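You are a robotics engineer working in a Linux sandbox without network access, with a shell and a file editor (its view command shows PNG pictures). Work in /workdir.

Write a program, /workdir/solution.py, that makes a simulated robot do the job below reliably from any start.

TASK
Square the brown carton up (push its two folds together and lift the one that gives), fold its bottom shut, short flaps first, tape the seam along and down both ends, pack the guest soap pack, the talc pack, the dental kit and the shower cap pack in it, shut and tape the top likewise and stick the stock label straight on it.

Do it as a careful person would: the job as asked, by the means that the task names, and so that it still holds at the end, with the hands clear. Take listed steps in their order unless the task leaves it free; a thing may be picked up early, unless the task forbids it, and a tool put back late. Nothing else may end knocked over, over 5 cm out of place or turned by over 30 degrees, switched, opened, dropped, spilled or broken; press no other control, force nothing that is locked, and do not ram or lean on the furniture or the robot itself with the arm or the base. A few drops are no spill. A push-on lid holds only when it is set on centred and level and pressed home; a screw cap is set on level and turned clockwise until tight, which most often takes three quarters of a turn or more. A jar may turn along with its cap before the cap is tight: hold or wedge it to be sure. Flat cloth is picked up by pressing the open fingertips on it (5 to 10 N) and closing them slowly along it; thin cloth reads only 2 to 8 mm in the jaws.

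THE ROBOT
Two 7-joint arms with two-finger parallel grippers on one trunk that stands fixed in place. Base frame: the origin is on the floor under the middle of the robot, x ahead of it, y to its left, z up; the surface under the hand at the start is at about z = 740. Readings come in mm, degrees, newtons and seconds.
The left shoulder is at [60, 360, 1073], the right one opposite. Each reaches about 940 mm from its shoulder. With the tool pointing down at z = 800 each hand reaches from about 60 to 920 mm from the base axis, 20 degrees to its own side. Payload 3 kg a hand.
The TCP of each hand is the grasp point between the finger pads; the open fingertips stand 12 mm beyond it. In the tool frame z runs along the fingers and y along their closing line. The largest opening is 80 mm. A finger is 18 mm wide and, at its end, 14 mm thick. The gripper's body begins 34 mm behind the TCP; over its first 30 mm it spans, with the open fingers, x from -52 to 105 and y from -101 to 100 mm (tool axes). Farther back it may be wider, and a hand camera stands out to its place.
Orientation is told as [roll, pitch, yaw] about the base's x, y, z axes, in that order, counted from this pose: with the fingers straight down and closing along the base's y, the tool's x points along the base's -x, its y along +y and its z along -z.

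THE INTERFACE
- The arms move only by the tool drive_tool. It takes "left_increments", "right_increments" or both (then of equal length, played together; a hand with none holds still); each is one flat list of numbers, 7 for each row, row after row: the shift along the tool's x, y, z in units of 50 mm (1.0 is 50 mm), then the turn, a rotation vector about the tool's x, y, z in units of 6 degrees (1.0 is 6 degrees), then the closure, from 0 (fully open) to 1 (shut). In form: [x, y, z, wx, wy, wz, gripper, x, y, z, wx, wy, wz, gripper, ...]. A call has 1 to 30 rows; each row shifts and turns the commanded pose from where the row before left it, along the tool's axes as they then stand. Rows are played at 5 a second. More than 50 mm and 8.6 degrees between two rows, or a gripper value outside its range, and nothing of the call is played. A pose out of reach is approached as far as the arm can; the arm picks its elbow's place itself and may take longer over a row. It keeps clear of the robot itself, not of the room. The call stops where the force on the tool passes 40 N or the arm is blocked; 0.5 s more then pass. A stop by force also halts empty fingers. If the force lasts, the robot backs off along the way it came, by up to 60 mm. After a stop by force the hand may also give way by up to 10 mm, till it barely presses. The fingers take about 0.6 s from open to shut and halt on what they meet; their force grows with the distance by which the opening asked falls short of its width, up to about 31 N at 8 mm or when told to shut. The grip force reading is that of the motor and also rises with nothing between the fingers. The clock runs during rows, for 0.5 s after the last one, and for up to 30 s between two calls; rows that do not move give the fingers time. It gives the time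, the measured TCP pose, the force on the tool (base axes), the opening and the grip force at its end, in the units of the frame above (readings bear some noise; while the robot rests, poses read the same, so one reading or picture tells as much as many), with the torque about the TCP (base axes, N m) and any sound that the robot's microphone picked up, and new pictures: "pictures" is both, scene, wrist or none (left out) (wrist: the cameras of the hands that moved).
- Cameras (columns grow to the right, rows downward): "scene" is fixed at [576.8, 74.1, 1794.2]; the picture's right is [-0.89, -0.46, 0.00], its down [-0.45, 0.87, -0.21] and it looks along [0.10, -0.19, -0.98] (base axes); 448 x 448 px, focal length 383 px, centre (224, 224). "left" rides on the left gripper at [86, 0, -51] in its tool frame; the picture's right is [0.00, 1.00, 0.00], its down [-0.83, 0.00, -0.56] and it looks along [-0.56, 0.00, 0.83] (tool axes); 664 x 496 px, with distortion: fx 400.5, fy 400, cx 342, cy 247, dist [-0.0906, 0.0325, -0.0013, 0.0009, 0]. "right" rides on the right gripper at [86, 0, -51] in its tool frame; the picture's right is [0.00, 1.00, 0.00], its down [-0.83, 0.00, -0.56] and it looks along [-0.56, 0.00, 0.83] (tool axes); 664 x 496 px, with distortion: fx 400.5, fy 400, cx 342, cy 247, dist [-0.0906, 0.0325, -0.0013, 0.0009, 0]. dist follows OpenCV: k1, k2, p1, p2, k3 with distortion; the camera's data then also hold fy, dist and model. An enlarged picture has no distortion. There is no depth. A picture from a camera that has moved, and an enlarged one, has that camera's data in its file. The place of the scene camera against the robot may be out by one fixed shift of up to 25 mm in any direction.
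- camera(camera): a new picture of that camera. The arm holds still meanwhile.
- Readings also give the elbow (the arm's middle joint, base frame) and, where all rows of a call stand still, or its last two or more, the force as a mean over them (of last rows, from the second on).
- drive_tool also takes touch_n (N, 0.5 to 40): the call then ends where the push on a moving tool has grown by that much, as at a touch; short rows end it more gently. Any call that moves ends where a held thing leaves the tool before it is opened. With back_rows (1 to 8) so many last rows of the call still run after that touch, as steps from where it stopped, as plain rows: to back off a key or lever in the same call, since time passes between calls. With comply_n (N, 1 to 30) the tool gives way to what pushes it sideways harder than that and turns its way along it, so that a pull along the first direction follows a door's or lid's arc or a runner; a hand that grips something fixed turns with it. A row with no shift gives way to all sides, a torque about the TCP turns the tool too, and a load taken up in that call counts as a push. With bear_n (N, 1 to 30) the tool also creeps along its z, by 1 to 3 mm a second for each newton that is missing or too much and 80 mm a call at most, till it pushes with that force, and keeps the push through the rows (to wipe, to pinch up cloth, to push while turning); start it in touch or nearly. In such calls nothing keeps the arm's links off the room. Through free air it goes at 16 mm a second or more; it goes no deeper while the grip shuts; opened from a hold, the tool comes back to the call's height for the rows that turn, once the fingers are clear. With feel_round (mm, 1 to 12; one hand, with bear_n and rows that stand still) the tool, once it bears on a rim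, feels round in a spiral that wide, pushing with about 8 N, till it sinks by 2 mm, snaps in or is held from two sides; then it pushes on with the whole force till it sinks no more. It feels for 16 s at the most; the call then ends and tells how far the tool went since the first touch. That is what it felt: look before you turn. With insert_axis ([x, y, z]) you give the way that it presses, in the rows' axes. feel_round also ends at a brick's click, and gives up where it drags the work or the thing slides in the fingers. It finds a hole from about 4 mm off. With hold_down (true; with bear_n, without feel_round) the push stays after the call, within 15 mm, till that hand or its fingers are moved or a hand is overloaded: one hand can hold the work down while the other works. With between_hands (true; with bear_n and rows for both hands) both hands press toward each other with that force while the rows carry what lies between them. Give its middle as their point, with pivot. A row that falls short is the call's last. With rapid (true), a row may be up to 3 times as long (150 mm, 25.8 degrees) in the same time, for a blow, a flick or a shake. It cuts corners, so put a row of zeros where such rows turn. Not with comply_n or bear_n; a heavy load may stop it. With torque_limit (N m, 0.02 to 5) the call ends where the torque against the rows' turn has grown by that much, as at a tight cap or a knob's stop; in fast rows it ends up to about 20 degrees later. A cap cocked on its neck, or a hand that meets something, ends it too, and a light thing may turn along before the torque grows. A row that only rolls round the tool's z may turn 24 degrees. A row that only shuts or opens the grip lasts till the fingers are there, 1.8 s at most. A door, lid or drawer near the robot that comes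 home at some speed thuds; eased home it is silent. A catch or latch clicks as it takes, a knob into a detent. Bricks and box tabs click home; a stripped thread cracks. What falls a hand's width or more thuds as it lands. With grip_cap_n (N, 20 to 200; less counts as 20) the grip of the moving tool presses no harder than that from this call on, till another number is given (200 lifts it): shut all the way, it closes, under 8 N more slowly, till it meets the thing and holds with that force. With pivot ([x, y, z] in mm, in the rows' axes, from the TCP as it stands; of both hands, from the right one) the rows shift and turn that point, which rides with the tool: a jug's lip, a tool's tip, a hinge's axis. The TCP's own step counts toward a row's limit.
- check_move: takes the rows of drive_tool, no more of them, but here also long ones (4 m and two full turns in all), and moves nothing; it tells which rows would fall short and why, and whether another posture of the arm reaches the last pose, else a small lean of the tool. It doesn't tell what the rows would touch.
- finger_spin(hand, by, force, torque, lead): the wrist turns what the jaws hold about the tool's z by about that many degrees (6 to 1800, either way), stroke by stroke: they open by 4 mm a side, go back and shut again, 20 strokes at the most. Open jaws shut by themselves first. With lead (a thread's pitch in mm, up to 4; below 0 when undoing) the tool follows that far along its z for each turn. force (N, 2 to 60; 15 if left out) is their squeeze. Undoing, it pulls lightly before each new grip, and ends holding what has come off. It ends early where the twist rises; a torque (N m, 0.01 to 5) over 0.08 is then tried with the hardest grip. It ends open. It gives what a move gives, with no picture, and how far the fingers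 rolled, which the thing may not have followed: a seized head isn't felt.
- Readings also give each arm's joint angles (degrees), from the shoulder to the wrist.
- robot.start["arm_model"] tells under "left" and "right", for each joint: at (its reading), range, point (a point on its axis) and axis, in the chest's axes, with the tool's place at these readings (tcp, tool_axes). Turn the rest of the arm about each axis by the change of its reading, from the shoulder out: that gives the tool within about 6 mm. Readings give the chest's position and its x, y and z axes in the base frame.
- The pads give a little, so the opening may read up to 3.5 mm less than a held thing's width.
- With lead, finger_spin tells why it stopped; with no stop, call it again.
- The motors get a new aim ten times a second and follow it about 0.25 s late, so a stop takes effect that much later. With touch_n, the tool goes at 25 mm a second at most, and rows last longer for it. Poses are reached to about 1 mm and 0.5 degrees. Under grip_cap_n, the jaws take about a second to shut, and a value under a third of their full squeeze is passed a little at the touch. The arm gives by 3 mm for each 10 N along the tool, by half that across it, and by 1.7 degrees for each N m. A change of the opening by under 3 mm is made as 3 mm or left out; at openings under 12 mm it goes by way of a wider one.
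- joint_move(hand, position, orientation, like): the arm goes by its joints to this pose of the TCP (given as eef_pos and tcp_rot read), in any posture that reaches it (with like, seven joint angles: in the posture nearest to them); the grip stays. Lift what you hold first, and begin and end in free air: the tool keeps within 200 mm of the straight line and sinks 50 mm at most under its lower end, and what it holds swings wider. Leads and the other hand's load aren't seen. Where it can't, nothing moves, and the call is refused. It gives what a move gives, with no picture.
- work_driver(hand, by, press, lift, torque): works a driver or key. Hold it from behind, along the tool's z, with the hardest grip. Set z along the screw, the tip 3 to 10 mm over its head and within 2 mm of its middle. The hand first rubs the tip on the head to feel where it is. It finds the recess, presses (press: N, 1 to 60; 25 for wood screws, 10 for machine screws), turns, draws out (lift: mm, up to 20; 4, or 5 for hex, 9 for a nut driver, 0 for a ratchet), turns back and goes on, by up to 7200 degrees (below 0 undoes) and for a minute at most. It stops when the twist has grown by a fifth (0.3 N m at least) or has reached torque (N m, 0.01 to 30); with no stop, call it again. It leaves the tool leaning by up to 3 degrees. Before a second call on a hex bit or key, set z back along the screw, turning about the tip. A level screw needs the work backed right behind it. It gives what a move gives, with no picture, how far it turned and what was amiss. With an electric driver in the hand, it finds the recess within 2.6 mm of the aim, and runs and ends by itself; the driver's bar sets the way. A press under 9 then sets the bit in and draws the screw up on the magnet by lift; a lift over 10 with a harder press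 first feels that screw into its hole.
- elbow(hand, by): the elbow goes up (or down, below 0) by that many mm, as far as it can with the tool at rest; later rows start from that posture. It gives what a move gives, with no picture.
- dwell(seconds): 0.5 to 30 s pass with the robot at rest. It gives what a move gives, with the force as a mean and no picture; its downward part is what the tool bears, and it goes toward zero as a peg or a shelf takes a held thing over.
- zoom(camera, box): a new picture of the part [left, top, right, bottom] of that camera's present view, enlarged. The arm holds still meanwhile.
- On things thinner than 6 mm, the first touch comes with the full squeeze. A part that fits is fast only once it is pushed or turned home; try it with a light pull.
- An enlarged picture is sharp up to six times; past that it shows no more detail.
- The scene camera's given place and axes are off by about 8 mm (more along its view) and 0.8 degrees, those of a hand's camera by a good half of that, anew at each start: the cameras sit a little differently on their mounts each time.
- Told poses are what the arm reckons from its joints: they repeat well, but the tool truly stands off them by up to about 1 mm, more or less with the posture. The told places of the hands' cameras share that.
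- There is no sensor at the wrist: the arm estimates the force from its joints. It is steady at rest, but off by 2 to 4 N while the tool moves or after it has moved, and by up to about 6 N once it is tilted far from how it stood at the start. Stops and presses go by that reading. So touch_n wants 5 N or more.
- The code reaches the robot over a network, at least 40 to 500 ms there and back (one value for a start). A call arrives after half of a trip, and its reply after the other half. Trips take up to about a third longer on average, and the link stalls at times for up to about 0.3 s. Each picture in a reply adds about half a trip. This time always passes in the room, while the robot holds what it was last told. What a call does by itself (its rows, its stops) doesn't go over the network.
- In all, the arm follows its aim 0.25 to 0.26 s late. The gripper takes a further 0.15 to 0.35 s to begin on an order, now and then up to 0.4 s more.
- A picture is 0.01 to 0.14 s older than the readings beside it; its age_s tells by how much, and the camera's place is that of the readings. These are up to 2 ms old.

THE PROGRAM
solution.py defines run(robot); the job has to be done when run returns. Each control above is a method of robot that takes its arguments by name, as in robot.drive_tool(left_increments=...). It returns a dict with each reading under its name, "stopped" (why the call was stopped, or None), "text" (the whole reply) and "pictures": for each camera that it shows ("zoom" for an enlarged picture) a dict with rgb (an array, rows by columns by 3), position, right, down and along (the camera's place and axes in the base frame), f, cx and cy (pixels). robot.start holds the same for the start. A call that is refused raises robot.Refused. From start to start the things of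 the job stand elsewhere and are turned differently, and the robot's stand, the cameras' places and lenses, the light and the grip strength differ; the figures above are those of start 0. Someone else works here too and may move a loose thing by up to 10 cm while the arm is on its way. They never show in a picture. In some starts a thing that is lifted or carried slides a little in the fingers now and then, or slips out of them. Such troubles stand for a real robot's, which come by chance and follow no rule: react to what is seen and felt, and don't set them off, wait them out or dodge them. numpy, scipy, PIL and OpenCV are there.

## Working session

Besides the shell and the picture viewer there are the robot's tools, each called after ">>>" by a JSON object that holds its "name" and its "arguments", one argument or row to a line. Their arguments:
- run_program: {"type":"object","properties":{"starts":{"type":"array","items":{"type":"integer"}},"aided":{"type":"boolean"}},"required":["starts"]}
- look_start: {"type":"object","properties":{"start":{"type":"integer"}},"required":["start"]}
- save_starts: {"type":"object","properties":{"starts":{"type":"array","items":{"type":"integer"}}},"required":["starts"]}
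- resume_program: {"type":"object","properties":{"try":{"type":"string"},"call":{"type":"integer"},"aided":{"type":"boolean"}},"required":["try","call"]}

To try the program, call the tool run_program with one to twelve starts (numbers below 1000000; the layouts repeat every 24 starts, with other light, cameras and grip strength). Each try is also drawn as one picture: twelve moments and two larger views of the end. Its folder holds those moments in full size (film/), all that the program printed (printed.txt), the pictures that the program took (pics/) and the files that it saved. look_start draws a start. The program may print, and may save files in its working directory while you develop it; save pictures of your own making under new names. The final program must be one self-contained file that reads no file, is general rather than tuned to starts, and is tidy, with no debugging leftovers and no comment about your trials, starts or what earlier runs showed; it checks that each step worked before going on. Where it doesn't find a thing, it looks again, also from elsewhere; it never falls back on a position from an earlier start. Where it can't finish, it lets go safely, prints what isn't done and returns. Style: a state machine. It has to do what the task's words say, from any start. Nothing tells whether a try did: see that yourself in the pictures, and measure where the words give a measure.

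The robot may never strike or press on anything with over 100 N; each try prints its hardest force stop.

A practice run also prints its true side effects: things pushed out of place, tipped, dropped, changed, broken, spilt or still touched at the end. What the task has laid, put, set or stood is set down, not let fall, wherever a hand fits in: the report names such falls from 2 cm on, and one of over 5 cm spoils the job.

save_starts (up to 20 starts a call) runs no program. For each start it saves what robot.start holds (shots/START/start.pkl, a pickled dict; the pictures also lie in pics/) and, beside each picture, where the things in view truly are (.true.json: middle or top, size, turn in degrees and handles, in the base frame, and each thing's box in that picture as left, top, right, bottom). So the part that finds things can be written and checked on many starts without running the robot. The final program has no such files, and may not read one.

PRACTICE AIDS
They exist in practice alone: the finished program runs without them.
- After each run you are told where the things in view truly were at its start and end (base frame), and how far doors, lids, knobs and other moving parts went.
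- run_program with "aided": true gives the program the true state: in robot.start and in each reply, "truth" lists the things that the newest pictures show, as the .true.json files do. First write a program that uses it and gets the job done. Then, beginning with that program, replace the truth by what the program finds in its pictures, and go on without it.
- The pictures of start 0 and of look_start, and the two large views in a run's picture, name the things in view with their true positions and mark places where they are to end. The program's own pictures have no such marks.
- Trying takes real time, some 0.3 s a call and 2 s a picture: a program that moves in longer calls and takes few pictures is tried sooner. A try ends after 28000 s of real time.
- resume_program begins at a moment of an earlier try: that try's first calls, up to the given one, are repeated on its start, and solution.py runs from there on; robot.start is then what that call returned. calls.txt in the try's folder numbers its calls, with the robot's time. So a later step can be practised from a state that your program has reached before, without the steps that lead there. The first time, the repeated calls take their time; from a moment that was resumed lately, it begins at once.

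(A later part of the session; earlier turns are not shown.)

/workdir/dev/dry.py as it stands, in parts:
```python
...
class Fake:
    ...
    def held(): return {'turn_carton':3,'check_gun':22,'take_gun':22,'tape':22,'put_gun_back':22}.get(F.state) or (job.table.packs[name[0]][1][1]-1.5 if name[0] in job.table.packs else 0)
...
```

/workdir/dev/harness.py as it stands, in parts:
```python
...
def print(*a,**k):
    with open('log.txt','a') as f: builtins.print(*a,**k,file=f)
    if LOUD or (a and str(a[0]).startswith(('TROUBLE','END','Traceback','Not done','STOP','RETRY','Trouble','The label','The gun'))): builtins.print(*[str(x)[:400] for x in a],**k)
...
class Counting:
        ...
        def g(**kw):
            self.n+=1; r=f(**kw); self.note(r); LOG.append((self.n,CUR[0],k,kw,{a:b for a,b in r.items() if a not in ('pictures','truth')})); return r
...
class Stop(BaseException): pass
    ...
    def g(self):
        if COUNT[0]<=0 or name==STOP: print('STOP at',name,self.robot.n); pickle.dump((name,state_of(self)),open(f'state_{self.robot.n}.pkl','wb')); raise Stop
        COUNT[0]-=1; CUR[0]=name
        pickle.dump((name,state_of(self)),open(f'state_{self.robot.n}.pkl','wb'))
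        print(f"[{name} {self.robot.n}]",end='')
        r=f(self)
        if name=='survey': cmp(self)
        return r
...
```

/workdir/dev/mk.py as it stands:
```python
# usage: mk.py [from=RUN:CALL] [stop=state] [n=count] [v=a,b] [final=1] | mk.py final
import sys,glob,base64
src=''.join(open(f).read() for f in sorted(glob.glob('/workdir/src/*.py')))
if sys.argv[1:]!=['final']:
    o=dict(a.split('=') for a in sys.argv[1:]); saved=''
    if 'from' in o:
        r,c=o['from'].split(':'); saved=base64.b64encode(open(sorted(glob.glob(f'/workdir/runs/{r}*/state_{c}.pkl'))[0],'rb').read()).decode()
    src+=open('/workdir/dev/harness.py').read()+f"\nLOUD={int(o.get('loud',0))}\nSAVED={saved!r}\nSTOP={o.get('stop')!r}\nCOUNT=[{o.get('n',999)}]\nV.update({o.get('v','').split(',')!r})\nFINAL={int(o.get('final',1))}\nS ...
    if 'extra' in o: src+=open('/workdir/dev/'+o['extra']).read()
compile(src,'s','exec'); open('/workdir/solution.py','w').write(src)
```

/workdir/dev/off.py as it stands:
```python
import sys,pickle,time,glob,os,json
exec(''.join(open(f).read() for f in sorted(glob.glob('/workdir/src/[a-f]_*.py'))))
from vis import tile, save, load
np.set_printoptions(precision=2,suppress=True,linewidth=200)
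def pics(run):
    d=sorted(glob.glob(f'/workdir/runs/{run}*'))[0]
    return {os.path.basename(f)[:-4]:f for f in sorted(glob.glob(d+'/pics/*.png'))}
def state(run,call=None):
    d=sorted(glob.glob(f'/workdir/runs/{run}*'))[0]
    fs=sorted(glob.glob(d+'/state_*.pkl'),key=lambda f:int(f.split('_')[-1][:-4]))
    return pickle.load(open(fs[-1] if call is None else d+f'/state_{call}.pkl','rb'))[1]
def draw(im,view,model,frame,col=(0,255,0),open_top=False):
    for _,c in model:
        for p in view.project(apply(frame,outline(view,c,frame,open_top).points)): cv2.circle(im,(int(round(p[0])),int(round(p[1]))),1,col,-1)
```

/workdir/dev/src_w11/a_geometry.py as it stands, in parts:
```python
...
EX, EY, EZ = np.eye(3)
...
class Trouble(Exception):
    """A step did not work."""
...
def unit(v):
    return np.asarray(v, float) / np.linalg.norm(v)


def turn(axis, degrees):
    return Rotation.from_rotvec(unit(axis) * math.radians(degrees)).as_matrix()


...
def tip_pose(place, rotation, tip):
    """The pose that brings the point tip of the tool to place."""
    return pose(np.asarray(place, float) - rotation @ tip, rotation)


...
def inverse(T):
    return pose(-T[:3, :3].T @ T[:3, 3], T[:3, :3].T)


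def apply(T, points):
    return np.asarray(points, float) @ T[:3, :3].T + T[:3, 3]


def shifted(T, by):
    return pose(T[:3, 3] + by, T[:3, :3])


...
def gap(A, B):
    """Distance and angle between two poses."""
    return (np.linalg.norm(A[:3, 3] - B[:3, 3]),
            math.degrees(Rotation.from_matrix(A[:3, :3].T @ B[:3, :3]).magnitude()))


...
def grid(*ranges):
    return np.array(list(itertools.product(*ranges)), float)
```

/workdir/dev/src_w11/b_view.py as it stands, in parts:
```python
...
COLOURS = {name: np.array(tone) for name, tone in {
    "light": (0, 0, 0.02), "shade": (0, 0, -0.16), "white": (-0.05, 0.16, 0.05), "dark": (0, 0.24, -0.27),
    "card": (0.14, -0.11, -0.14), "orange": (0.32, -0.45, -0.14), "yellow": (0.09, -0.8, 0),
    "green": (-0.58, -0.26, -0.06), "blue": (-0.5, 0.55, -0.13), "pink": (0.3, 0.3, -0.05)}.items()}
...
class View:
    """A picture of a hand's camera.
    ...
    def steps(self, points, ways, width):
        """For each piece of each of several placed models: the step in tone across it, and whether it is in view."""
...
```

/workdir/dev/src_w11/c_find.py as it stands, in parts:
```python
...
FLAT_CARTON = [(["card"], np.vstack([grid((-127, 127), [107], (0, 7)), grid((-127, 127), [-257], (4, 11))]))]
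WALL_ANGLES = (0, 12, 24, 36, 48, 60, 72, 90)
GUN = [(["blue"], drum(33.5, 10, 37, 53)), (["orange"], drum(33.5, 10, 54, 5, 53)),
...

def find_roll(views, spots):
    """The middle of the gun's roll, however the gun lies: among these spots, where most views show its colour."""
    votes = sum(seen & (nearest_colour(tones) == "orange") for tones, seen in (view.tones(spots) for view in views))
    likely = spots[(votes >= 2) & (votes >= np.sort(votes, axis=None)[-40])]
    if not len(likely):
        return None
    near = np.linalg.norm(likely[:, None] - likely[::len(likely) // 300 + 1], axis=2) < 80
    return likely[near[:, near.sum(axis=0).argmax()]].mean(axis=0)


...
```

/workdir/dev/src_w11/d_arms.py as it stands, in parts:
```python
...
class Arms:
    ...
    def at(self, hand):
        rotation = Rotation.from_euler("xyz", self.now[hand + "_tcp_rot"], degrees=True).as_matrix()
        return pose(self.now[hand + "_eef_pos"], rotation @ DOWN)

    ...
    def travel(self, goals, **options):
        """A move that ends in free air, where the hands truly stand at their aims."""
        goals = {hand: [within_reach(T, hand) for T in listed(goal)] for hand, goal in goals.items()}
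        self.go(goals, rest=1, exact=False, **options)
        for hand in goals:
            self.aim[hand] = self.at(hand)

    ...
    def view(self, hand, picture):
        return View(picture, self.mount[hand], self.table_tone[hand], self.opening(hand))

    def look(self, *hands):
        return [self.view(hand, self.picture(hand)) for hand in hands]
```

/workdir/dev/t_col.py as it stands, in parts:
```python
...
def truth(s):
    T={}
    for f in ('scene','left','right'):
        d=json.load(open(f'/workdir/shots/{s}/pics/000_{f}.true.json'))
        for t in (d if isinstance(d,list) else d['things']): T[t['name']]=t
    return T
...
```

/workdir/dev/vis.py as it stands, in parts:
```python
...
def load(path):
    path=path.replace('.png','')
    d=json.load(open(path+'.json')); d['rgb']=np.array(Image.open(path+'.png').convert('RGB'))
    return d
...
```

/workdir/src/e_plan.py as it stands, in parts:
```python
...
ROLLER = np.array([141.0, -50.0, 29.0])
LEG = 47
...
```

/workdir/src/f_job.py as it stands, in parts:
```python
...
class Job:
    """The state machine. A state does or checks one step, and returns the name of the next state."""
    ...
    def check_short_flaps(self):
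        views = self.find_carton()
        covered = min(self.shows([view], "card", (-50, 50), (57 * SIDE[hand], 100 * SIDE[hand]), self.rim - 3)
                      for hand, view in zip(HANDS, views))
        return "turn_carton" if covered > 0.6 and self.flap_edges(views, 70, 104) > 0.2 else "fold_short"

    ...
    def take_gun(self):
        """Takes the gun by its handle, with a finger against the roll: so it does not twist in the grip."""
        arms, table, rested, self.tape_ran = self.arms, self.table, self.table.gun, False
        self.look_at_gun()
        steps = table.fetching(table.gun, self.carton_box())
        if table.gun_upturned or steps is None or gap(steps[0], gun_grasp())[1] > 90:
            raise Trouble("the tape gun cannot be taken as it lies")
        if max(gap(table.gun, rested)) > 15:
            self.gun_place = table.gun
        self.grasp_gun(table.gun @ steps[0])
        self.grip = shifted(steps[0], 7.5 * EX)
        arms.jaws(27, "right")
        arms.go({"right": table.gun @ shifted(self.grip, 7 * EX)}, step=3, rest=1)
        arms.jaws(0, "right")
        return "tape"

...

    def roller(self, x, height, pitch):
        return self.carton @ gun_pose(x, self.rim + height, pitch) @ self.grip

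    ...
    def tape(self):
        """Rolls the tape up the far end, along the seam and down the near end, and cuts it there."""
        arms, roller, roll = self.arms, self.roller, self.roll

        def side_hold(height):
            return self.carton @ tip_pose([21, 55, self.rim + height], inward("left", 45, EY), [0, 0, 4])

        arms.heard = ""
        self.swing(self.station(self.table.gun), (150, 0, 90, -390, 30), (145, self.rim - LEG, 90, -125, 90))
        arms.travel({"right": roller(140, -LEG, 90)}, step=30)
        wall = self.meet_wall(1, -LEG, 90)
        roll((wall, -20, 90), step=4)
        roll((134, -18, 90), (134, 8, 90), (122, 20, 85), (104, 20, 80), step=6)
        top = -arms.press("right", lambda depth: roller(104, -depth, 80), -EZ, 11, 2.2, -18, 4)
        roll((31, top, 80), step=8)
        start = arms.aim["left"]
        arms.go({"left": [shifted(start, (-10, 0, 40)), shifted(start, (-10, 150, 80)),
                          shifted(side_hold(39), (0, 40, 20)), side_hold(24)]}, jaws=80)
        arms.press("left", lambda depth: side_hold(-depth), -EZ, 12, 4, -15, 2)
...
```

```bash
cd /workdir/dev; cat > t.py <<'E'
from ds import *
import time
def find_handle(view, tool):
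    ends = np.array([[45.0, 0, -10], [90.0, 0, -10]])
    shares = np.linspace(0, 1, 30)
    found = []
    for side in (-1, 1):
        offsets = grid(np.arange(7, 17, 0.1), np.arange(7, 21, 0.1))
        lines = ends + side * offsets[:, :, None] * EY
        points = lines[:, :1] + shares[:, None] * (lines[:, 1:] - lines[:, :1])
        step, seen = view.steps(apply(tool, points), side * tool[:3, 0], 2)
        score = np.tanh(step @ unit(COLOURS["blue"]) / 0.3).mean(axis=1)
        found.append((lines[score.argmax()], score.max(), score.min()))
    print([np.round(f[1:],2) for f in found],found[0][0][:,1].round(1),found[1][0][:,1].round(1),end=' ')
    (a,_,_),(b,_,_)=found
    camera=apply(inverse(tool),view.place)
    return camera+((a+b)/2-camera)*21/(b-a)[:,1:2]
for run in sys.argv[1:]:
  P=pickle.load(open(f'/workdir/runs/{run}/inhand.pkl','rb'))
  for p in P:
    v=View(p['pic'],p['mount'],p['tone']); G=p['at']@inverse(p['grip'])
    t=time.time(); a,b=find_handle(v,p['at']); g=p['truth']; w=unit(b-a)
    print(p['tag'],a.round(1),b.round(1),'pivot',round(math.degrees(-w[2]),1),'twist',round(math.degrees(w[1]),1),'z0',round((a-w*a[0])[2],1),'centre',apply(inverse(G),g['centre']).round(1),'handle',apply(inverse(G),g['handles'][0]).round(1),round(time.time()-t,2))
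E
python3 t.py 083_start3
```

```text
[array([ 0.58, -0.02]), array([ 0.67, -0.09])] [-9.6 -9.4] [11.3 11.5] grasp [44.8  0.8 -9.8] [90.   1.  -9.8] pivot -0.0 twist 0.3 z0 -9.8 centre [-2.5 -0.1 28.1] handle [-95.  -17.   28.4] 0.23
[array([ 0.55, -0.01]), array([ 0.68, -0.09])] [-9.5 -9.4] [11.8 11.9] k1 [ 45.6   1.2 -10.6] [ 89.9   1.3 -10.6] pivot -0.0 twist 0.1 z0 -10.6 centre [-2.  -0.2 28.3] handle [-95.5 -16.6  29.8] 0.21
[array([ 0.55, -0.01]), array([ 0.68, -0.09])] [-9.9 -9.7] [11.2 11.4] wait [ 45.2   0.7 -10.2] [ 90.    0.9 -10.2] pivot -0.0 twist 0.3 z0 -10.2 centre [-2.  -0.2 28.3] handle [-94.6 -17.1  28.8] 0.2
[array([ 0.51, -0.01]), array([ 0.66, -0.01])] [-9.6 -9.5] [11.2 11.5] k8 [44.6  0.8 -9.6] [ 90.   1. -10.] pivot 0.5 twist 0.3 z0 -9.2 centre [-2.6  0.8 27.9] handle [-95.9 -16.5  29. ] 0.19
[array([ 0.77, -0.01]), array([0.63, 0.  ])] [-10.2  -9.8] [11.  11.6] k16 [ 45.4   0.4 -10.4] [ 89.9   0.9 -10.7] pivot 0.5 twist 0.6 z0 -10.0 centre [-2.1  0.  28.7] handle [-96.3 -16.8  29.7] 0.19
[array([ 0.81, -0.05]), array([ 0.62, -0.02])] [-10.3 -10.4] [10.5 10.9] k24 [44.6  0.1 -9.6] [ 89.9   0.3 -10.6] pivot 1.2 twist 0.2 z0 -8.7 centre [-2.4  0.2 27.7] handle [-95.6 -17.5  29.6] 0.19
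[array([ 0.75, -0.1 ]), array([ 0.57, -0.05])] [-10.2 -10.1] [10.8 11.2] k32 [ 45.    0.3 -10. ] [ 89.9   0.6 -10.6] pivot 0.7 twist 0.3 z0 -9.4 centre [-2.2 -0.4 27.6] handle [-95.1 -16.8  29.3] 0.2
[array([ 0.78, -0.11]), array([ 0.59, -0.07])] [-10.5 -10.6] [10.2 10.6] wall [44.4 -0.2 -9.4] [ 89.9   0.  -10.4] pivot 1.2 twist 0.2 z0 -8.5 centre [-2.6 -0.7 27.8] handle [-95.6 -17.5  28.8] 0.2
```

```bash
cd /workdir; python3 - <<'E'
import re
p='src/c_find.py'; s=open(p).read()
s=s.replace('''def find_roll(views, spots):''','''def find_slip(view, gun):
    """How the gun has slipped from this frame in the fingers, and the score: its handle looks wider where it rose."""
    ends, shares = np.array([[-72, -17.5, 41], [-112, -17.5, 41]]), np.linspace(0, 1, 30)[:, None]
    edges, scores = [], []
    for side in (-1, 1):
        lines = ends + side * grid(np.arange(7, 17, 0.1), np.arange(7, 21, 0.1))[..., None] * EY
        points = lines[:, :1] + shares * (lines[:, 1:] - lines[:, :1])
        step, _ = view.steps(apply(gun, points), -side * gun[:3, 0], 2)
        score = np.tanh(step @ unit(COLOURS["blue"]) / 0.3).mean(axis=1)
        edges.append(lines[score.argmax()])
        scores.append(score.max())
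    camera = apply(inverse(gun), view.place)
    near, far = camera + ((edges[0] + edges[1]) / 2 - camera) * 21 / (edges[1] - edges[0])[:, 1:2]
    slope = (far[2] - near[2]) / (near[0] - far[0])
    place = [-30, 0, near[2] - slope * (-30 - near[0])]
    return tip_pose(place, turn(EY, math.degrees(math.atan(slope))), [-30, 0, 41]), min(scores)


def find_roll(views, spots):''')
open(p,'w').write(s)
p='src/f_job.py'; s=open(p).read()
s=s.replace("self.grip = shifted(steps[0], 7.5 * EX)","self.grip = shifted(steps[0], 9.5 * EX)").replace("shifted(self.grip, 7 * EX)}, step=3","shifted(self.grip, 5 * EX)}, step=3")
s=s.replace('''    def roller(self, x, height, pitch):''','''    def measure_grip(self):
        """Looks how the gun truly sits in the fingers, now that it has been lifted and swung."""
        arms = self.arms
        slip, score = find_slip(arms.look("right")[0], arms.at("right") @ inverse(self.grip))
        if score < 0.2 or max(gap(slip, np.eye(4))) > 14:
            raise Trouble("the gun has slipped too far in the fingers")
        self.grip = inverse(slip) @ self.grip
        self.held["right"] = self.table.gun @ self.grip, 23.5

    def roller(self, x, height, pitch):''')
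s=s.replace('''        arms.travel({"right": roller(140, -LEG, 90)}, step=30)
''','''        self.measure_grip()
        arms.travel({"right": roller(140, -LEG, 90)}, step=30)
''')
open(p,'w').write(s)
p='dev/harness.py'; s=open(p).read()
s+='''
_fs=find_slip
def find_slip(view,gun):
    r=_fs(view,gun); print(f' slip {Rotation.from_matrix(r[0][:3,:3]).as_rotvec(degrees=True)[1]:.1f} roller {apply(r[0],ROLLER)-ROLLER} s={r[1]:.2f}',end=''); return r
def true_gun(job):
    g=job.robot.truth.get('blue tape gun'); G=job.arms.at('right')@inverse(job.grip)
    if g: print(f" true c{apply(inverse(G),g['centre']).round()} h{apply(inverse(G),g['handles'][0]).round()}",end='')
_mg=Job.measure_grip
def _vmg(self):
    try: _mg(self)
    finally: true_gun(self)
Job.measure_grip=_vmg
'''
open(p,'w').write(s)
E
cat > dev/t.py <<'E'
from ds import *
for run in sys.argv[1:]:
  P=pickle.load(open(f'/workdir/runs/{run}/inhand.pkl','rb'))
  for p in P:
    v=View(p['pic'],p['mount'],p['tone'],22); G=p['at']@inverse(p['grip'])
    D,s=find_slip(v,G); print(p['tag'],Rotation.from_matrix(D[:3,:3]).as_rotvec(degrees=True).round(1),(apply(D,ROLLER)-ROLLER).round(1),round(s,2))
E
cd dev; cat off.py | head -30; python3 t.py 083_start3
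```

```text
import sys,pickle,time,glob,os,json
exec(''.join(open(f).read() for f in sorted(glob.glob('/workdir/src/[a-f]_*.py'))))
from vis import tile, save, load
np.set_printoptions(precision=2,suppress=True,linewidth=200)
def pics(run):
    d=sorted(glob.glob(f'/workdir/runs/{run}*'))[0]
    return {os.path.basename(f)[:-4]:f for f in sorted(glob.glob(d+'/pics/*.png'))}
def state(run,call=None):
    d=sorted(glob.glob(f'/workdir/runs/{run}*'))[0]
    fs=sorted(glob.glob(d+'/state_*.pkl'),key=lambda f:int(f.split('_')[-1][:-4]))
    return pickle.load(open(fs[-1] if call is None else d+f'/state_{call}.pkl','rb'))[1]
def draw(im,view,model,frame,col=(0,255,0),open_top=False):
    for _,c in model:
        for p in view.project(apply(frame,outline(view,c,frame,open_top).points)): cv2.circle(im,(int(round(p[0])),int(round(p[1]))),1,col,-1)
grasp [ 0.  -0.3  0. ] [0.1 0.  0.8] 0.7
k1 [0. 0. 0.] [0.  0.  0.6] 0.66
wait [ 0.  -0.3  0. ] [0.1 0.  1.2] 0.65
k8 [0. 0. 0.] [ 0.   0.  -0.2] 0.61
k16 [0.  0.5 0. ] [-0.1  0.  -1.6] 0.76
k24 [0.  1.1 0. ] [-0.3  0.  -4.3] 0.74
k32 [0.  0.5 0. ] [-0.1  0.  -2. ] 0.69
wall [0.  1.1 0. ] [-0.3  0.  -4.5] 0.71
```

```bash
cd /workdir; sed -i 's/WALL_ANGLES = (0, 12, 24, 36/WALL_ANGLES = (0, 12, 18, 24, 36/' src/c_find.py; sed -i 's/self.flap_edges(views, 70, 104) > 0.2/self.flap_edges(views, 79, 104) > 0.2/' src/f_job.py; python3 dev/mk.py from=080_start3:105 n=4; cat dev/rips.py dev/p.sh; cat runs/080_start10/log.txt | cut -c1-400 | head -30
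```

```text
import pickle,sys,glob,numpy as np
for run in sys.argv[1:]:
    st,log=pickle.load(open(f'/workdir/runs/{run}/log.pkl','rb')); s='';last=None
    for n,stt,k,kw,r in log:
        if stt=='tape':
            if last!='tape': s+=f'\n{run[4:]} {n}: '
            h=r.get('heard','') or ''; o=r['right_opening']
            s+=('S' if 'snap' in h else 'r' if 'rip' in h else '.')
        last=stt
    print(s,end='')
#!/bin/bash
# print the log of the newest run (or of run $1)
cd /workdir/runs; for d in $(ls -d ${1:-$(ls -d [0-9]* | tail -1)}*); do echo "== $d"; cut -c1-${2:-200} $d/log.txt; done
[survey 0]    front 517.0 left 399.0 Q [ 657. -170.] W [ 647. -150.] 0; brown  [-5.2  1.4] 0.1 blue t [0.8 1.2] -0.8 stock  [0.8 2.9] 0.7 talc p [-1.2  2. ] -0.3 guest  [-1.4  0.9] -0.8 shower [-2.   0.7] 0.4 dental [-1.6  0.9] 0.3
[clear_space 6]  pack gues [591. -33.] 95 (84, 54, 32) s=0.75[clear_space 16]  pack dent [728.  -6.] 28 (125, 36, 28) s=0.72[clear_space 26][drag 26]  fits 0.56 0.56  C [ 660. -235.] 35 s=0.56 a=0 e=[-0.8 -1. ] -0.2 W=2 B[0 -0 . 0] T[0 -0 . .] t0
[drag 38]  fits 0.58 0.58  C [ 659. -172.] 4 s=0.58 a=0 e=[-1.  -0.5] -0.1 W=2 B[0 0 . 0] T[0 0 . 0] t0
[square 41] between_hands=18.350 between_hands=18.350 between_hands=25.662 between_hands=25.662 between_hands=28.588 between_hands=3.610[set_walls 51]Trouble in set_walls: there is nothing to press on
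[recover 59][size_up 65]  fits 0.28 0.31 0.34 0.35 0.30 0.30 0.24 0.22 0.23 0.20 0.13 0.16 0.16 0.15 0.17 0.20  fits 0.41 0.41 0.39 0.38 0.41 0.41 0.33 0.33 0.37 0.37 0.36 0.36 0.42 0.42 0.41 0.41  C [ 661. -173.] 4 s=0.42 a=72 e=[ 0.6 -5.1] -0.3 W=18.7 B[. -0 . 0] T[. . . .] t0
[set_walls 74]Trouble in set_walls: there is nothing to press on
[recover 82][size_up 88]  fits 0.26 0.27 0.35 0.35 0.31 0.31 0.24 0.21 0.21 0.20 0.13 0.19 0.15 0.15 0.17 0.20  fits 0.40 0.40 0.38 0.38 0.42 0.42 0.33 0.33 0.36 0.36 0.35 0.35 0.42 0.42 0.42 0.42  C [ 661. -175.] 4 s=0.42 a=24 e=[ 0.5 -5.3] 0.5 W=18.8 B[. -0 . 0] T[. . . .] t0
[set_walls 97][size_up 110]  fits 0.15 0.21 0.14 0.23 0.13 0.23 0.18 0.20 0.24 0.20 0.26 0.26 0.25 0.25 0.45 0.45  C [ 661. -178.] 4 s=0.45 a=90  W=92 B[0 -0 . 0] T[0 0 . 0] 
[stand_up 113] between_hands=-0.794 between_hands=7.183[check_standing 120]  fits 0.51 0.51  C [ 664. -183.] 5 s=0.51 a=90 e=[ 1.5 -4.7] 1.2 W=90.5 B[0 -0 0 0] T[0 0 . .] t90
 flap_edges=0.129[fold_short 124][check_short_flaps 130]  fits 0.51 0.51  C [ 664. -179.] 2 s=0.51 a=90 e=[0.3 3.1] -1.7 W=90.5 B[87 86 0 0] T[0 0 . .] t90
 shows=1.000 shows=1.000 flap_edges=0.331[turn_carton 133][check_place 141]  fits 0.52 0.52  C [ 636. -146.] -1 s=0.52 a=90 e=[-2.9  3.7] -0.6 W=87.5 B[87 . -0 0] T[0 . 1 0] t90
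[fold_long 144][take_gun 160]  gun [ 814. -562.] 35 s=0.80[tape 166]Trouble in tape: the roller does not meet the carton
[recover 183][check_gun 195]  gun [ 818. -560.] 35 s=0.81[check_tape 197]  fits 0.54 0.54  C [ 629. -142.] 0 s=0.54 a=90 e=[-3.8  4.3] 0.0 W=87.7 B[89 . 53 53] T[0 . 1 1] t90
[fold_long 200][take_gun 216]  gun [ 818. -560.] 35 s=0.81[tape 222]
    #223 R p=[ 775. -370.  867.] e=[0. 0. 0.] F=[ 1.7 -3.2 -0.5] o=0.0  stopped in row 26 (right hand): the held thing left the tool; the commanded pose is now the measured oneTrouble in tape: stopped in row 26 (right hand): the held thing left the tool; the commanded pose is now the measured one
[recover 223][check_gun 229]  gun [ 767. -384.] -54 s=0.00  gun [ 767. -381.] -53 s=0.86  gun [ 765. -383.] -54 s=0.79[fetch_gun 236][check_gun 245]  gun [ 814. -560.] 35 s=0.80[check_tape 247]  fits 0.54 0.54  C [ 625. -139.] -0 s=0.54 a=90 e=[-2.9  4.5] -0.3 W=87.4 B[89 . 53 53] T[0 . 1 1] t90
[fold_long 250][take_gun 266]  gun [ 814. -560.] 35 s=0.80[tape 272] meet_wall=122.000 meet_wall=-112.000[check_gun 317]  gun [ 817. -559.] 35 s=0.81[check_tape 319]  fits 0.51 0.51  C [ 635. -137.] -1 s=0.51 a=90 e=[2.3 5. ] 0.3 W=92.3 B[89 89 53 50] T[. . 1 1] t90
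[fold_long 322][take_gun 338]  gun [ 817. -559.] 35 s=0.80[tape 344] meet_wall=112.000 meet_wall=-118.000[check_gun 393]  gun [ 820. -558.] 35 s=0.81[check_tape 395]  fits 0.52 0.52  C [ 637. -137.] 1 s=0.52 a=90 e=[2.3 4.4] 0.7 W=92.4 B[89 . 53 52] T[. 0 1 1] t90
[fold_long 398][take_gun 414]  gun [ 820. -558.] 35 s=0.81[tape 420] meet_wall=110.000 meet_wall=-122.000[check_gun 470]  gun [ 827. -556.] 35 s=0.81[check_tape 472]  fits 0.51 0.52  C [ 647. -137.] 5 s=0.51 a=90 e=[1.8 3.7] 0.6 W=92.2 B[89 89 53 53] T[. . 2 0] t90
[fold_long 475][take_gun 491]  gun [ 827. -556.] 35 s=0.81[tape 497]Trouble in tape: the roller does not meet the carton
[recover 514][check_gun 526]  gun [ 829. -554.] 35 s=0.81[check_tape 528]  fits 0.52 0.52  C [ 641. -135.] 4 s=0.52 a=90 e=[0.6 3.5] -1.3 W=91.3 B[88 . 53 53] T[0 . 1 1] t90
[give_up 531]Not done: shut and tape the bottom; pack the talc pack; pack the guest soap pack; pack the shower cap pack; pack the dental kit; shut and tape the top; stick the label on
END 537 1183.0
```

>>> {"name": "resume_program", "arguments": {
  "try": "080_start3",
  "call": 105,
  "aided": true
}}

```text
start 3: the program ran to its end; ended at 441 s after 60 calls; force stops 0; side effects: none; picture: runs/084_start3/film.png
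truly, at the start (base frame, mm): brown carton middle [648.0, -176.0, 742.0], turned -56.0 degrees; guest soap pack middle [745.0, 182.0, 756.0], turned -166.0 degrees; brown carton inside top [611.0, -201.0, 818.0], turned -56.0 degrees; talc pack middle [808.0, 293.0, 757.0], turned -146.0 degrees; dental kit middle [602.0, 67.0, 754.0], turned -31.0 degrees; shower cap pack middle [612.0, 180.0, 754.0], turned 70.0 degrees; stock label middle [856.0, 104.0, 815.0], turned -93.0 degrees; brown carton left bottom flap middle [558.0, -195.0, 748.0], turned to 0.0 degrees (shut 90.0, open 0.0); brown carton front bottom flap middle [575.0, -226.0, 742.0], turned to 0.0 degrees (shut 90.0, open 0.0); brown carton left wall middle [628.0, -147.0, 748.0], turned to 2.0 degrees (shut 90.0, open 0.0); brown carton back bottom flap middle [659.0, -350.0, 751.0], turned to 0.0 degrees (shut 90.0, open 0.0); brown carton left top flap middle [699.0, -99.0, 748.0], turned to 0.0 degrees (shut 90.0, open 0.0); brown carton front top flap middle [722.0, -126.0, 742.0], turned to 0.0 degrees (shut 90.0, open 0.0); brown carton back wall middle [733.0, -300.0, 751.0], turned to 178.0 degrees (shut 90.0, open 0.0); label feeder middle [882.0, 103.0, 777.0], turned -93.0 degrees; brown carton back top flap middle [806.0, -250.0, 751.0], turned to 0.0 degrees (shut 90.0, open 0.0)
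truly, at the end (base frame, mm): brown carton middle [653.0, -71.0, 866.0], turned 180.0 degrees; brown carton inside top [653.0, -148.0, 911.0], turned 180.0 degrees; talc pack middle [808.0, 293.0, 757.0], turned -146.0 degrees; dental kit middle [615.0, 300.0, 754.0], turned 0.0 degrees; stock label middle [856.0, 104.0, 815.0], turned -93.0 degrees; brown carton front bottom flap middle [653.0, -109.0, 917.0], turned to 90.3 degrees (shut 90.0, open 0.0); brown carton back bottom flap middle [651.0, -187.0, 917.0], turned to 90.2 degrees (shut 90.0, open 0.0); brown carton back wall middle [651.0, -225.0, 866.0], turned to 90.8 degrees (shut 90.0, open 0.0); brown carton left bottom flap middle [726.0, -148.0, 913.0], turned to 90.0 degrees (shut 90.0, open 0.0); brown carton right bottom flap middle [578.0, -148.0, 913.0], turned to 90.0 degrees (shut 90.0, open 0.0); brown carton left wall middle [764.0, -149.0, 866.0], turned to 89.2 degrees (shut 90.0, open 0.0); brown carton right wall middle [540.0, -147.0, 866.0], turned to 89.2 degrees (shut 90.0, open 0.0); brown carton front top flap middle [653.0, -72.0, 778.0], turned to 0.9 degrees (shut 90.0, open 0.0); brown carton back top flap middle [651.0, -224.0, 778.0], turned to 0.5 degrees (shut 90.0, open 0.0); brown carton left top flap middle [764.0, -149.0, 782.0], turned to 0.0 degrees (shut 90.0, open 0.0); brown carton right top flap middle [540.0, -147.0, 782.0], turned to -0.0 degrees (shut 90.0, open 0.0)
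truly, parts that move: brown carton left bottom flap turns from 90 (shut) to 0 (open) degrees: 0 at the start, 0 to 90 on the way, 90 at the end; brown carton front bottom flap turns from 90 (shut) to 0 (open) degrees: 0 at the start, 0 to 90.3 on the way, 90.3 at the end; brown carton left wall turns from 90 (shut) to 0 (open) degrees: 2 at the start, 2 to 89.3 on the way, 89.2 at the end; brown carton back bottom flap turns from 90 (shut) to 0 (open) degrees: 0 at the start, 0 to 90.3 on the way, 90.2 at the end; brown carton left top flap turns from 90 (shut) to 0 (open) degrees: 0 at the start, 0 to 0 on the way, 0 at the end; brown carton front top flap turns from 90 (shut) to 0 (open) degrees: 0 at the start, 0 to 0.9 on the way, 0.9 at the end; brown carton back wall turns from 90 (shut) to 0 (open) degrees: 178 at the start, 90.7 to 178 on the way, 90.8 at the end; brown carton back top flap turns from 90 (shut) to 0 (open) degrees: 0 at the start, 0 to 0.8 on the way, 0.5 at the end
STOP at flip 164
END 164 439.3
```

```bash
cd /workdir; dev/p.sh 084 400; python3 dev/rips.py 084_start3; python3 dev/mk.py from=080_start10:160 n=4
```

```text
== 084_start3
[take_gun 105]  gun [ 779. -626.] 25 s=0.82[tape 114] slip 1.5 roller [-0.4  0.  -4.6] s=0.64 true c[ 0.  0. 28.] h[-93. -17.  30.] meet_wall=108.000 meet_wall=-124.000[check_gun 159]  gun [ 786. -622.] 24 s=0.82[check_tape 161]  fits 0.52 0.52  C [ 655. -147.] -0 s=0.52 a=90 e=[2.6 1. ] -0.3 W=89.2 B[90 90 90 90] T[. . 1 0] t90
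 shows=1.000STOP at flip 164
END 164 439.3
W=89.2 B[90 90 90 90] T[0 -0 1 0] t90Traceback (most recent call last):
  File "/workdir/dev/rips.py", line 7, in <module>
    h=r.get('heard','') or ''; o=r['right_opening']
                                 ~^^^^^^^^^^^^^^^^^
KeyError: 'right_opening'
```

>>> {"name": "resume_program", "arguments": {
  "try": "080_start10",
  "call": 160,
  "aided": true
}}

```text
start 10: the program ran to its end; ended at 543 s after 60 calls; force stops 0; side effects: none; picture: runs/085_start10/film.png
truly, at the start (base frame, mm): brown carton middle [661.0, -234.0, 742.0], turned -55.0 degrees; guest soap pack middle [592.0, -32.0, 756.0], turned -85.0 degrees; brown carton inside top [625.0, -259.0, 818.0], turned -55.0 degrees; talc pack middle [775.0, 177.0, 757.0], turned -136.0 degrees; dental kit middle [729.0, -5.0, 754.0], turned -152.0 degrees; shower cap pack middle [671.0, 158.0, 754.0], turned 59.0 degrees; stock label middle [864.0, -8.0, 815.0], turned -92.0 degrees; brown carton left bottom flap middle [572.0, -254.0, 748.0], turned to 0.0 degrees (shut 90.0, open 0.0); brown carton front bottom flap middle [588.0, -285.0, 742.0], turned to 0.0 degrees (shut 90.0, open 0.0); brown carton left wall middle [641.0, -205.0, 748.0], turned to 2.0 degrees (shut 90.0, open 0.0); brown carton back bottom flap middle [674.0, -408.0, 751.0], turned to 0.0 degrees (shut 90.0, open 0.0); label feeder middle [890.0, -9.0, 777.0], turned -92.0 degrees; brown carton left top flap middle [711.0, -157.0, 748.0], turned to 0.0 degrees (shut 90.0, open 0.0); brown carton back wall middle [747.0, -357.0, 751.0], turned to 178.0 degrees (shut 90.0, open 0.0); brown carton front top flap middle [734.0, -183.0, 742.0], turned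 to 0.0 degrees (shut 90.0, open 0.0)
truly, at the end (base frame, mm): brown carton middle [642.0, -69.0, 866.0], turned 180.0 degrees; guest soap pack middle [592.0, 220.0, 756.0], turned -120.0 degrees; brown carton inside top [642.0, -146.0, 911.0], turned 180.0 degrees; talc pack middle [775.0, 177.0, 757.0], turned -136.0 degrees; dental kit middle [752.0, 280.0, 754.0], turned -151.0 degrees; shower cap pack middle [671.0, 158.0, 754.0], turned 59.0 degrees; stock label middle [864.0, -8.0, 815.0], turned -92.0 degrees; brown carton front bottom flap middle [642.0, -107.0, 917.0], turned to 90.3 degrees (shut 90.0, open 0.0); brown carton back bottom flap middle [636.0, -184.0, 917.0], turned to 90.1 degrees (shut 90.0, open 0.0); brown carton back wall middle [636.0, -222.0, 866.0], turned to 92.2 degrees (shut 90.0, open 0.0); brown carton right bottom flap middle [565.0, -146.0, 913.0], turned to 90.0 degrees (shut 90.0, open 0.0); brown carton left bottom flap middle [713.0, -145.0, 913.0], turned to 90.0 degrees (shut 90.0, open 0.0); brown carton right wall middle [527.0, -145.0, 866.0], turned to 87.8 degrees (shut 90.0, open 0.0); brown carton left wall middle [751.0, -147.0, 866.0], turned to 87.8 degrees (shut 90.0, open 0.0); brown carton front top flap middle [642.0, -70.0, 778.0], turned to 1.1 degrees (shut 90.0, open 0.0); brown carton back top flap middle [636.0, -222.0, 778.0], turned to 0.5 degrees (shut 90.0, open 0.0)
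truly, parts that move: brown carton left bottom flap turns from 90 (shut) to 0 (open) degrees: 0 at the start, 0 to 143.6 on the way, 90 at the end; brown carton front bottom flap turns from 90 (shut) to 0 (open) degrees: 0 at the start, -0.3 to 90.3 on the way, 90.3 at the end; brown carton left wall turns from 90 (shut) to 0 (open) degrees: 2 at the start, 2 to 135 on the way, 87.8 at the end; brown carton back bottom flap turns from 90 (shut) to 0 (open) degrees: 0 at the start, 0 to 90.3 on the way, 90.1 at the end; brown carton left top flap turns from 90 (shut) to 0 (open) degrees: 0 at the start, 0 to 0 on the way, 0 at the end; brown carton back wall turns from 90 (shut) to 0 (open) degrees: 178 at the start, 45 to 178 on the way, 92.2 at the end; brown carton front top flap turns from 90 (shut) to 0 (open) degrees: 0 at the start, 0 to 1.1 on the way, 1.1 at the end; brown carton back top flap turns from 90 (shut) to 0 (open) degrees: 0 at the start, 0 to 0.9 on the way, 0.5 at the end
STOP at fold_long 219
END 219 541.7
```

```bash
cd /workdir; dev/p.sh 085 400; python3 dev/rips.py 085_start10
```

```text
== 085_start10
[take_gun 160]  gun [ 814. -562.] 35 s=0.80[tape 169] slip 6.5 roller [ -2.4   0.  -19.5] s=0.67 true c[ 1. -0. 28.] h[-92. -17.  28.] meet_wall=116.000 meet_wall=-118.000[check_gun 214]  gun [ 819. -560.] 35 s=0.80[check_tape 216]  fits 0.52 0.52  C [ 636. -143.] -1 s=0.52 a=90 e=[-3.2  3.4] -0.6 W=87.8 B[90 90 90 90] T[. . 1 0] t90
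STOP at fold_long 219
END 219 541.7
W=87.8 B[90 90 90 90] T[. . 1 0] t90Traceback (most recent call last):
  File "/workdir/dev/rips.py", line 7, in <module>
    h=r.get('heard','') or ''; o=r['right_opening']
                                 ~^^^^^^^^^^^^^^^^^
KeyError: 'right_opening'
```

```bash
cd /workdir; sed -i "s/; o=r\['right_opening'\]//" dev/rips.py; python3 dev/rips.py 084_start3 085_start10; echo; cat dev/rd.py; python3 dev/rd.py 085_start10 169 213 r | cut -c1-170
```

```text
start3 115: ..............rr...rrr......r..r.r..S........
start10 170: ........r......Sr.......r....r.....S.........
# usage: rd.py RUN a b [hands] : readings of calls a..b
import pickle,sys,glob,numpy as np
np.set_printoptions(precision=1,suppress=True,linewidth=200)
run=sorted(glob.glob(f'/workdir/runs/{sys.argv[1]}'))[-1]
st,log=pickle.load(open(run+'/log.pkl','rb'))
a,b=int(sys.argv[2]),int(sys.argv[3]); hands=sys.argv[4] if len(sys.argv)>4 else 'lr'
for n,s,k,kw,r in log:
    if a<=n<=b and "time_s" in r:
        t=f"{n} {s[:6]} {k[:5]} t={r['time_s']:.0f}"
        for h in ('left','right'):
            if h[0] in hands:
                F=np.array(r.get(h+'_mean force',r[h+'_contact_force']),float)
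                t+=f" {h[0].upper()}{np.round(r[h+'_eef_pos'],1)} F{F} o{r[h+'_opening']:.1f}"
                if 'j' in hands: t+=f" j{np.round(r[h+'_joint angles']).astype(int)} e{np.round(r[h+'_elbow']).astype(int)}"
                if 't' in hands: t+=f" T{np.round(r[h+'_torque'],2).tolist()}"
        extra=[l for l in r['text'].split('\n') if not l.startswith(('time_s','left_','right_','chest','left joints','right joints','stops so far','hardest press','heard'))]
        print(t,r.get('heard',''),' / '.join(extra)[:110] if k!='camera' else '')
169 take_g drive t=437 R[ 807.1 -589.5  771.6] F[-0.  -2.5 -0.4] o22.0  
170 tape drive t=443 R[ 809.3 -389.6  873.1] F[ 1.7 -1.2 -4.5] o22.0  
171 tape drive t=448 R[ 811.9 -274.6 1039. ] F[ 0.   0.  -3.6] o22.0  
173 tape drive t=450 R[ 807.2 -149.6 1040.3] F[ 0.  -1.  -3.8] o22.0  
174 tape drive t=451 R[ 802.4 -151.2 1039.2] F[ 0.7 -1.9 -4.3] o22.0  
175 tape drive t=453 R[ 795.3 -151.6 1039.7] F[ 2.4 -1.3 -4.2] o22.0  
176 tape drive t=454 R[ 793.4 -151.5 1039.2] F[ 3.8 -1.4 -2.6] o22.0  
177 tape drive t=456 R[ 791.7 -151.3 1039.4] F[ 4.2 -1.4 -2.6] o22.0  
178 tape drive t=457 R[ 789.7 -151.1 1039.6] F[ 4.8 -1.9 -3. ] o22.3 rip 
179 tape drive t=458 R[ 788.  -151.5 1039.3] F[ 4.8 -2.2 -2.9] o22.3  
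180 tape drive t=459 R[ 786.2 -151.5 1039.5] F[ 4.8 -1.1 -2.8] o22.6  
181 tape drive t=462 R[ 785.4 -151.5 1066.4] F[ 3.6 -1.1 -4.5] o22.6  
182 tape drive t=467 R[ 743.2 -150.4 1109.1] F[ 1.9 -1.1 -3.5] o22.0  
183 tape drive t=468 R[ 743.  -150.3 1107.4] F[ 2.1 -2.  -2.5] o22.0  
184 tape drive t=470 R[ 743.2 -150.5 1103.7] F[ 2.5 -2.2 -1.7] o22.0  
185 tape drive t=471 R[ 742.9 -150.4 1103.4] F[ 2.4 -2.9 10.5] o22.0 snap, rip 
186 tape drive t=474 R[ 670.4 -148.4 1103.5] F[ 2.9 -0.5 12.6] o22.0 rip, rip 
187 tape drive t=479 R[ 670.1 -148.4 1103.5] F[ 2.1 -0.8 13.7] o22.0  
188 tape drive t=480 R[ 670.2 -148.4 1103.4] F[ 2.3 -1.  14. ] o22.0  
189 tape drive t=482 R[ 670.2 -148.4 1103.4] F[ 2.3 -1.  14. ] o22.0  
190 tape drive t=483 R[ 670.1 -148.6 1103.4] F[ 2.4 -1.4 13.7] o22.0  
191 tape drive t=484 R[ 670.1 -148.6 1103.4] F[ 2.4 -1.4 13.7] o22.0  
192 tape drive t=486 R[ 670.1 -148.6 1103.4] F[ 2.4 -1.4 13.5] o22.0  
193 tape drive t=487 R[ 670.  -148.6 1103.4] F[ 2.4 -1.4 13.3] o22.0  
194 tape drive t=493 R[ 464.2 -146.7 1085.3] F[ 0.9 -0.7  2.4] o22.3 rip, rip, rip, rip 
195 tape drive t=499 R[ 378.  -145.9 1017.1] F[-0.2 -1.4 -1.5] o22.0  
196 tape drive t=500 R[ 379.  -145.2 1016.6] F[ 1.1 -2.  -2.2] o22.0  
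197 tape drive t=502 R[ 386.7 -145.5 1017.1] F[-0.2 -2.  -2.3] o22.0  
198 tape drive t=503 R[ 387.9 -145.3 1017.3] F[-2.3 -1.4 -2.2] o22.0  
199 tape drive t=504 R[ 390.5 -145.4 1017. ] F[-3.1 -0.3 -2.8] o22.3 rip 
200 tape drive t=506 R[ 392.8 -146.  1016.9] F[-4.   0.2 -1.9] o22.6  
201 tape drive t=507 R[ 394.5 -145.4 1017.4] F[-3.5 -0.1 -2.2] o22.6  
202 tape drive t=509 R[ 394.9 -146.1  991.4] F[-2.4  0.1 -2.5] o22.9  
203 tape drive t=512 R[ 410.6 -145.7 1005.5] F[-0.1 -0.1 -4.1] o22.9  
204 tape drive t=513 R[ 420.4 -145.5 1011.9] F[ 0.7 -0.5 -4.2] o22.9  
205 tape drive t=515 R[ 430.1 -145.8 1018.8] F[-0.6 -1.3 -3.1] o22.9 snap 
206 tape drive t=517 R[ 400.2 -145.5 1018.4] F[ 1.6 -0.9 -2.8] o22.9  
207 tape drive t=519 R[ 400.2 -145.4 1018.7] F[ 1.5 -0.5 -2.5] o22.9  
208 tape drive t=521 R[ 399.  -285.8 1018.9] F[-0.1  1.2 -3. ] o22.0  
209 tape drive t=528 R[ 786.7 -575.4  794.1] F[-1.7 -0.8 -0.9] o22.0  
210 tape drive t=529 R[ 805.9 -590.3  792.7] F[ 1.2 -0.4 -1.9] o22.0  
211 tape drive t=530 R[ 802.2 -591.1  793.6] F[ 2.3 -1.4 -4.4] o22.0  
212 tape drive t=532 R[ 803.2 -591.2  773. ] F[-0.3 -0.2  1.2] o22.0  stopped in row 7 (right hand): the force on the tool changed by as much as was asked; the commanded 
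213 tape drive t=533 R[ 802.3 -590.9  773. ] F[ 0.2 -0.1  0.8] o49.9  
```

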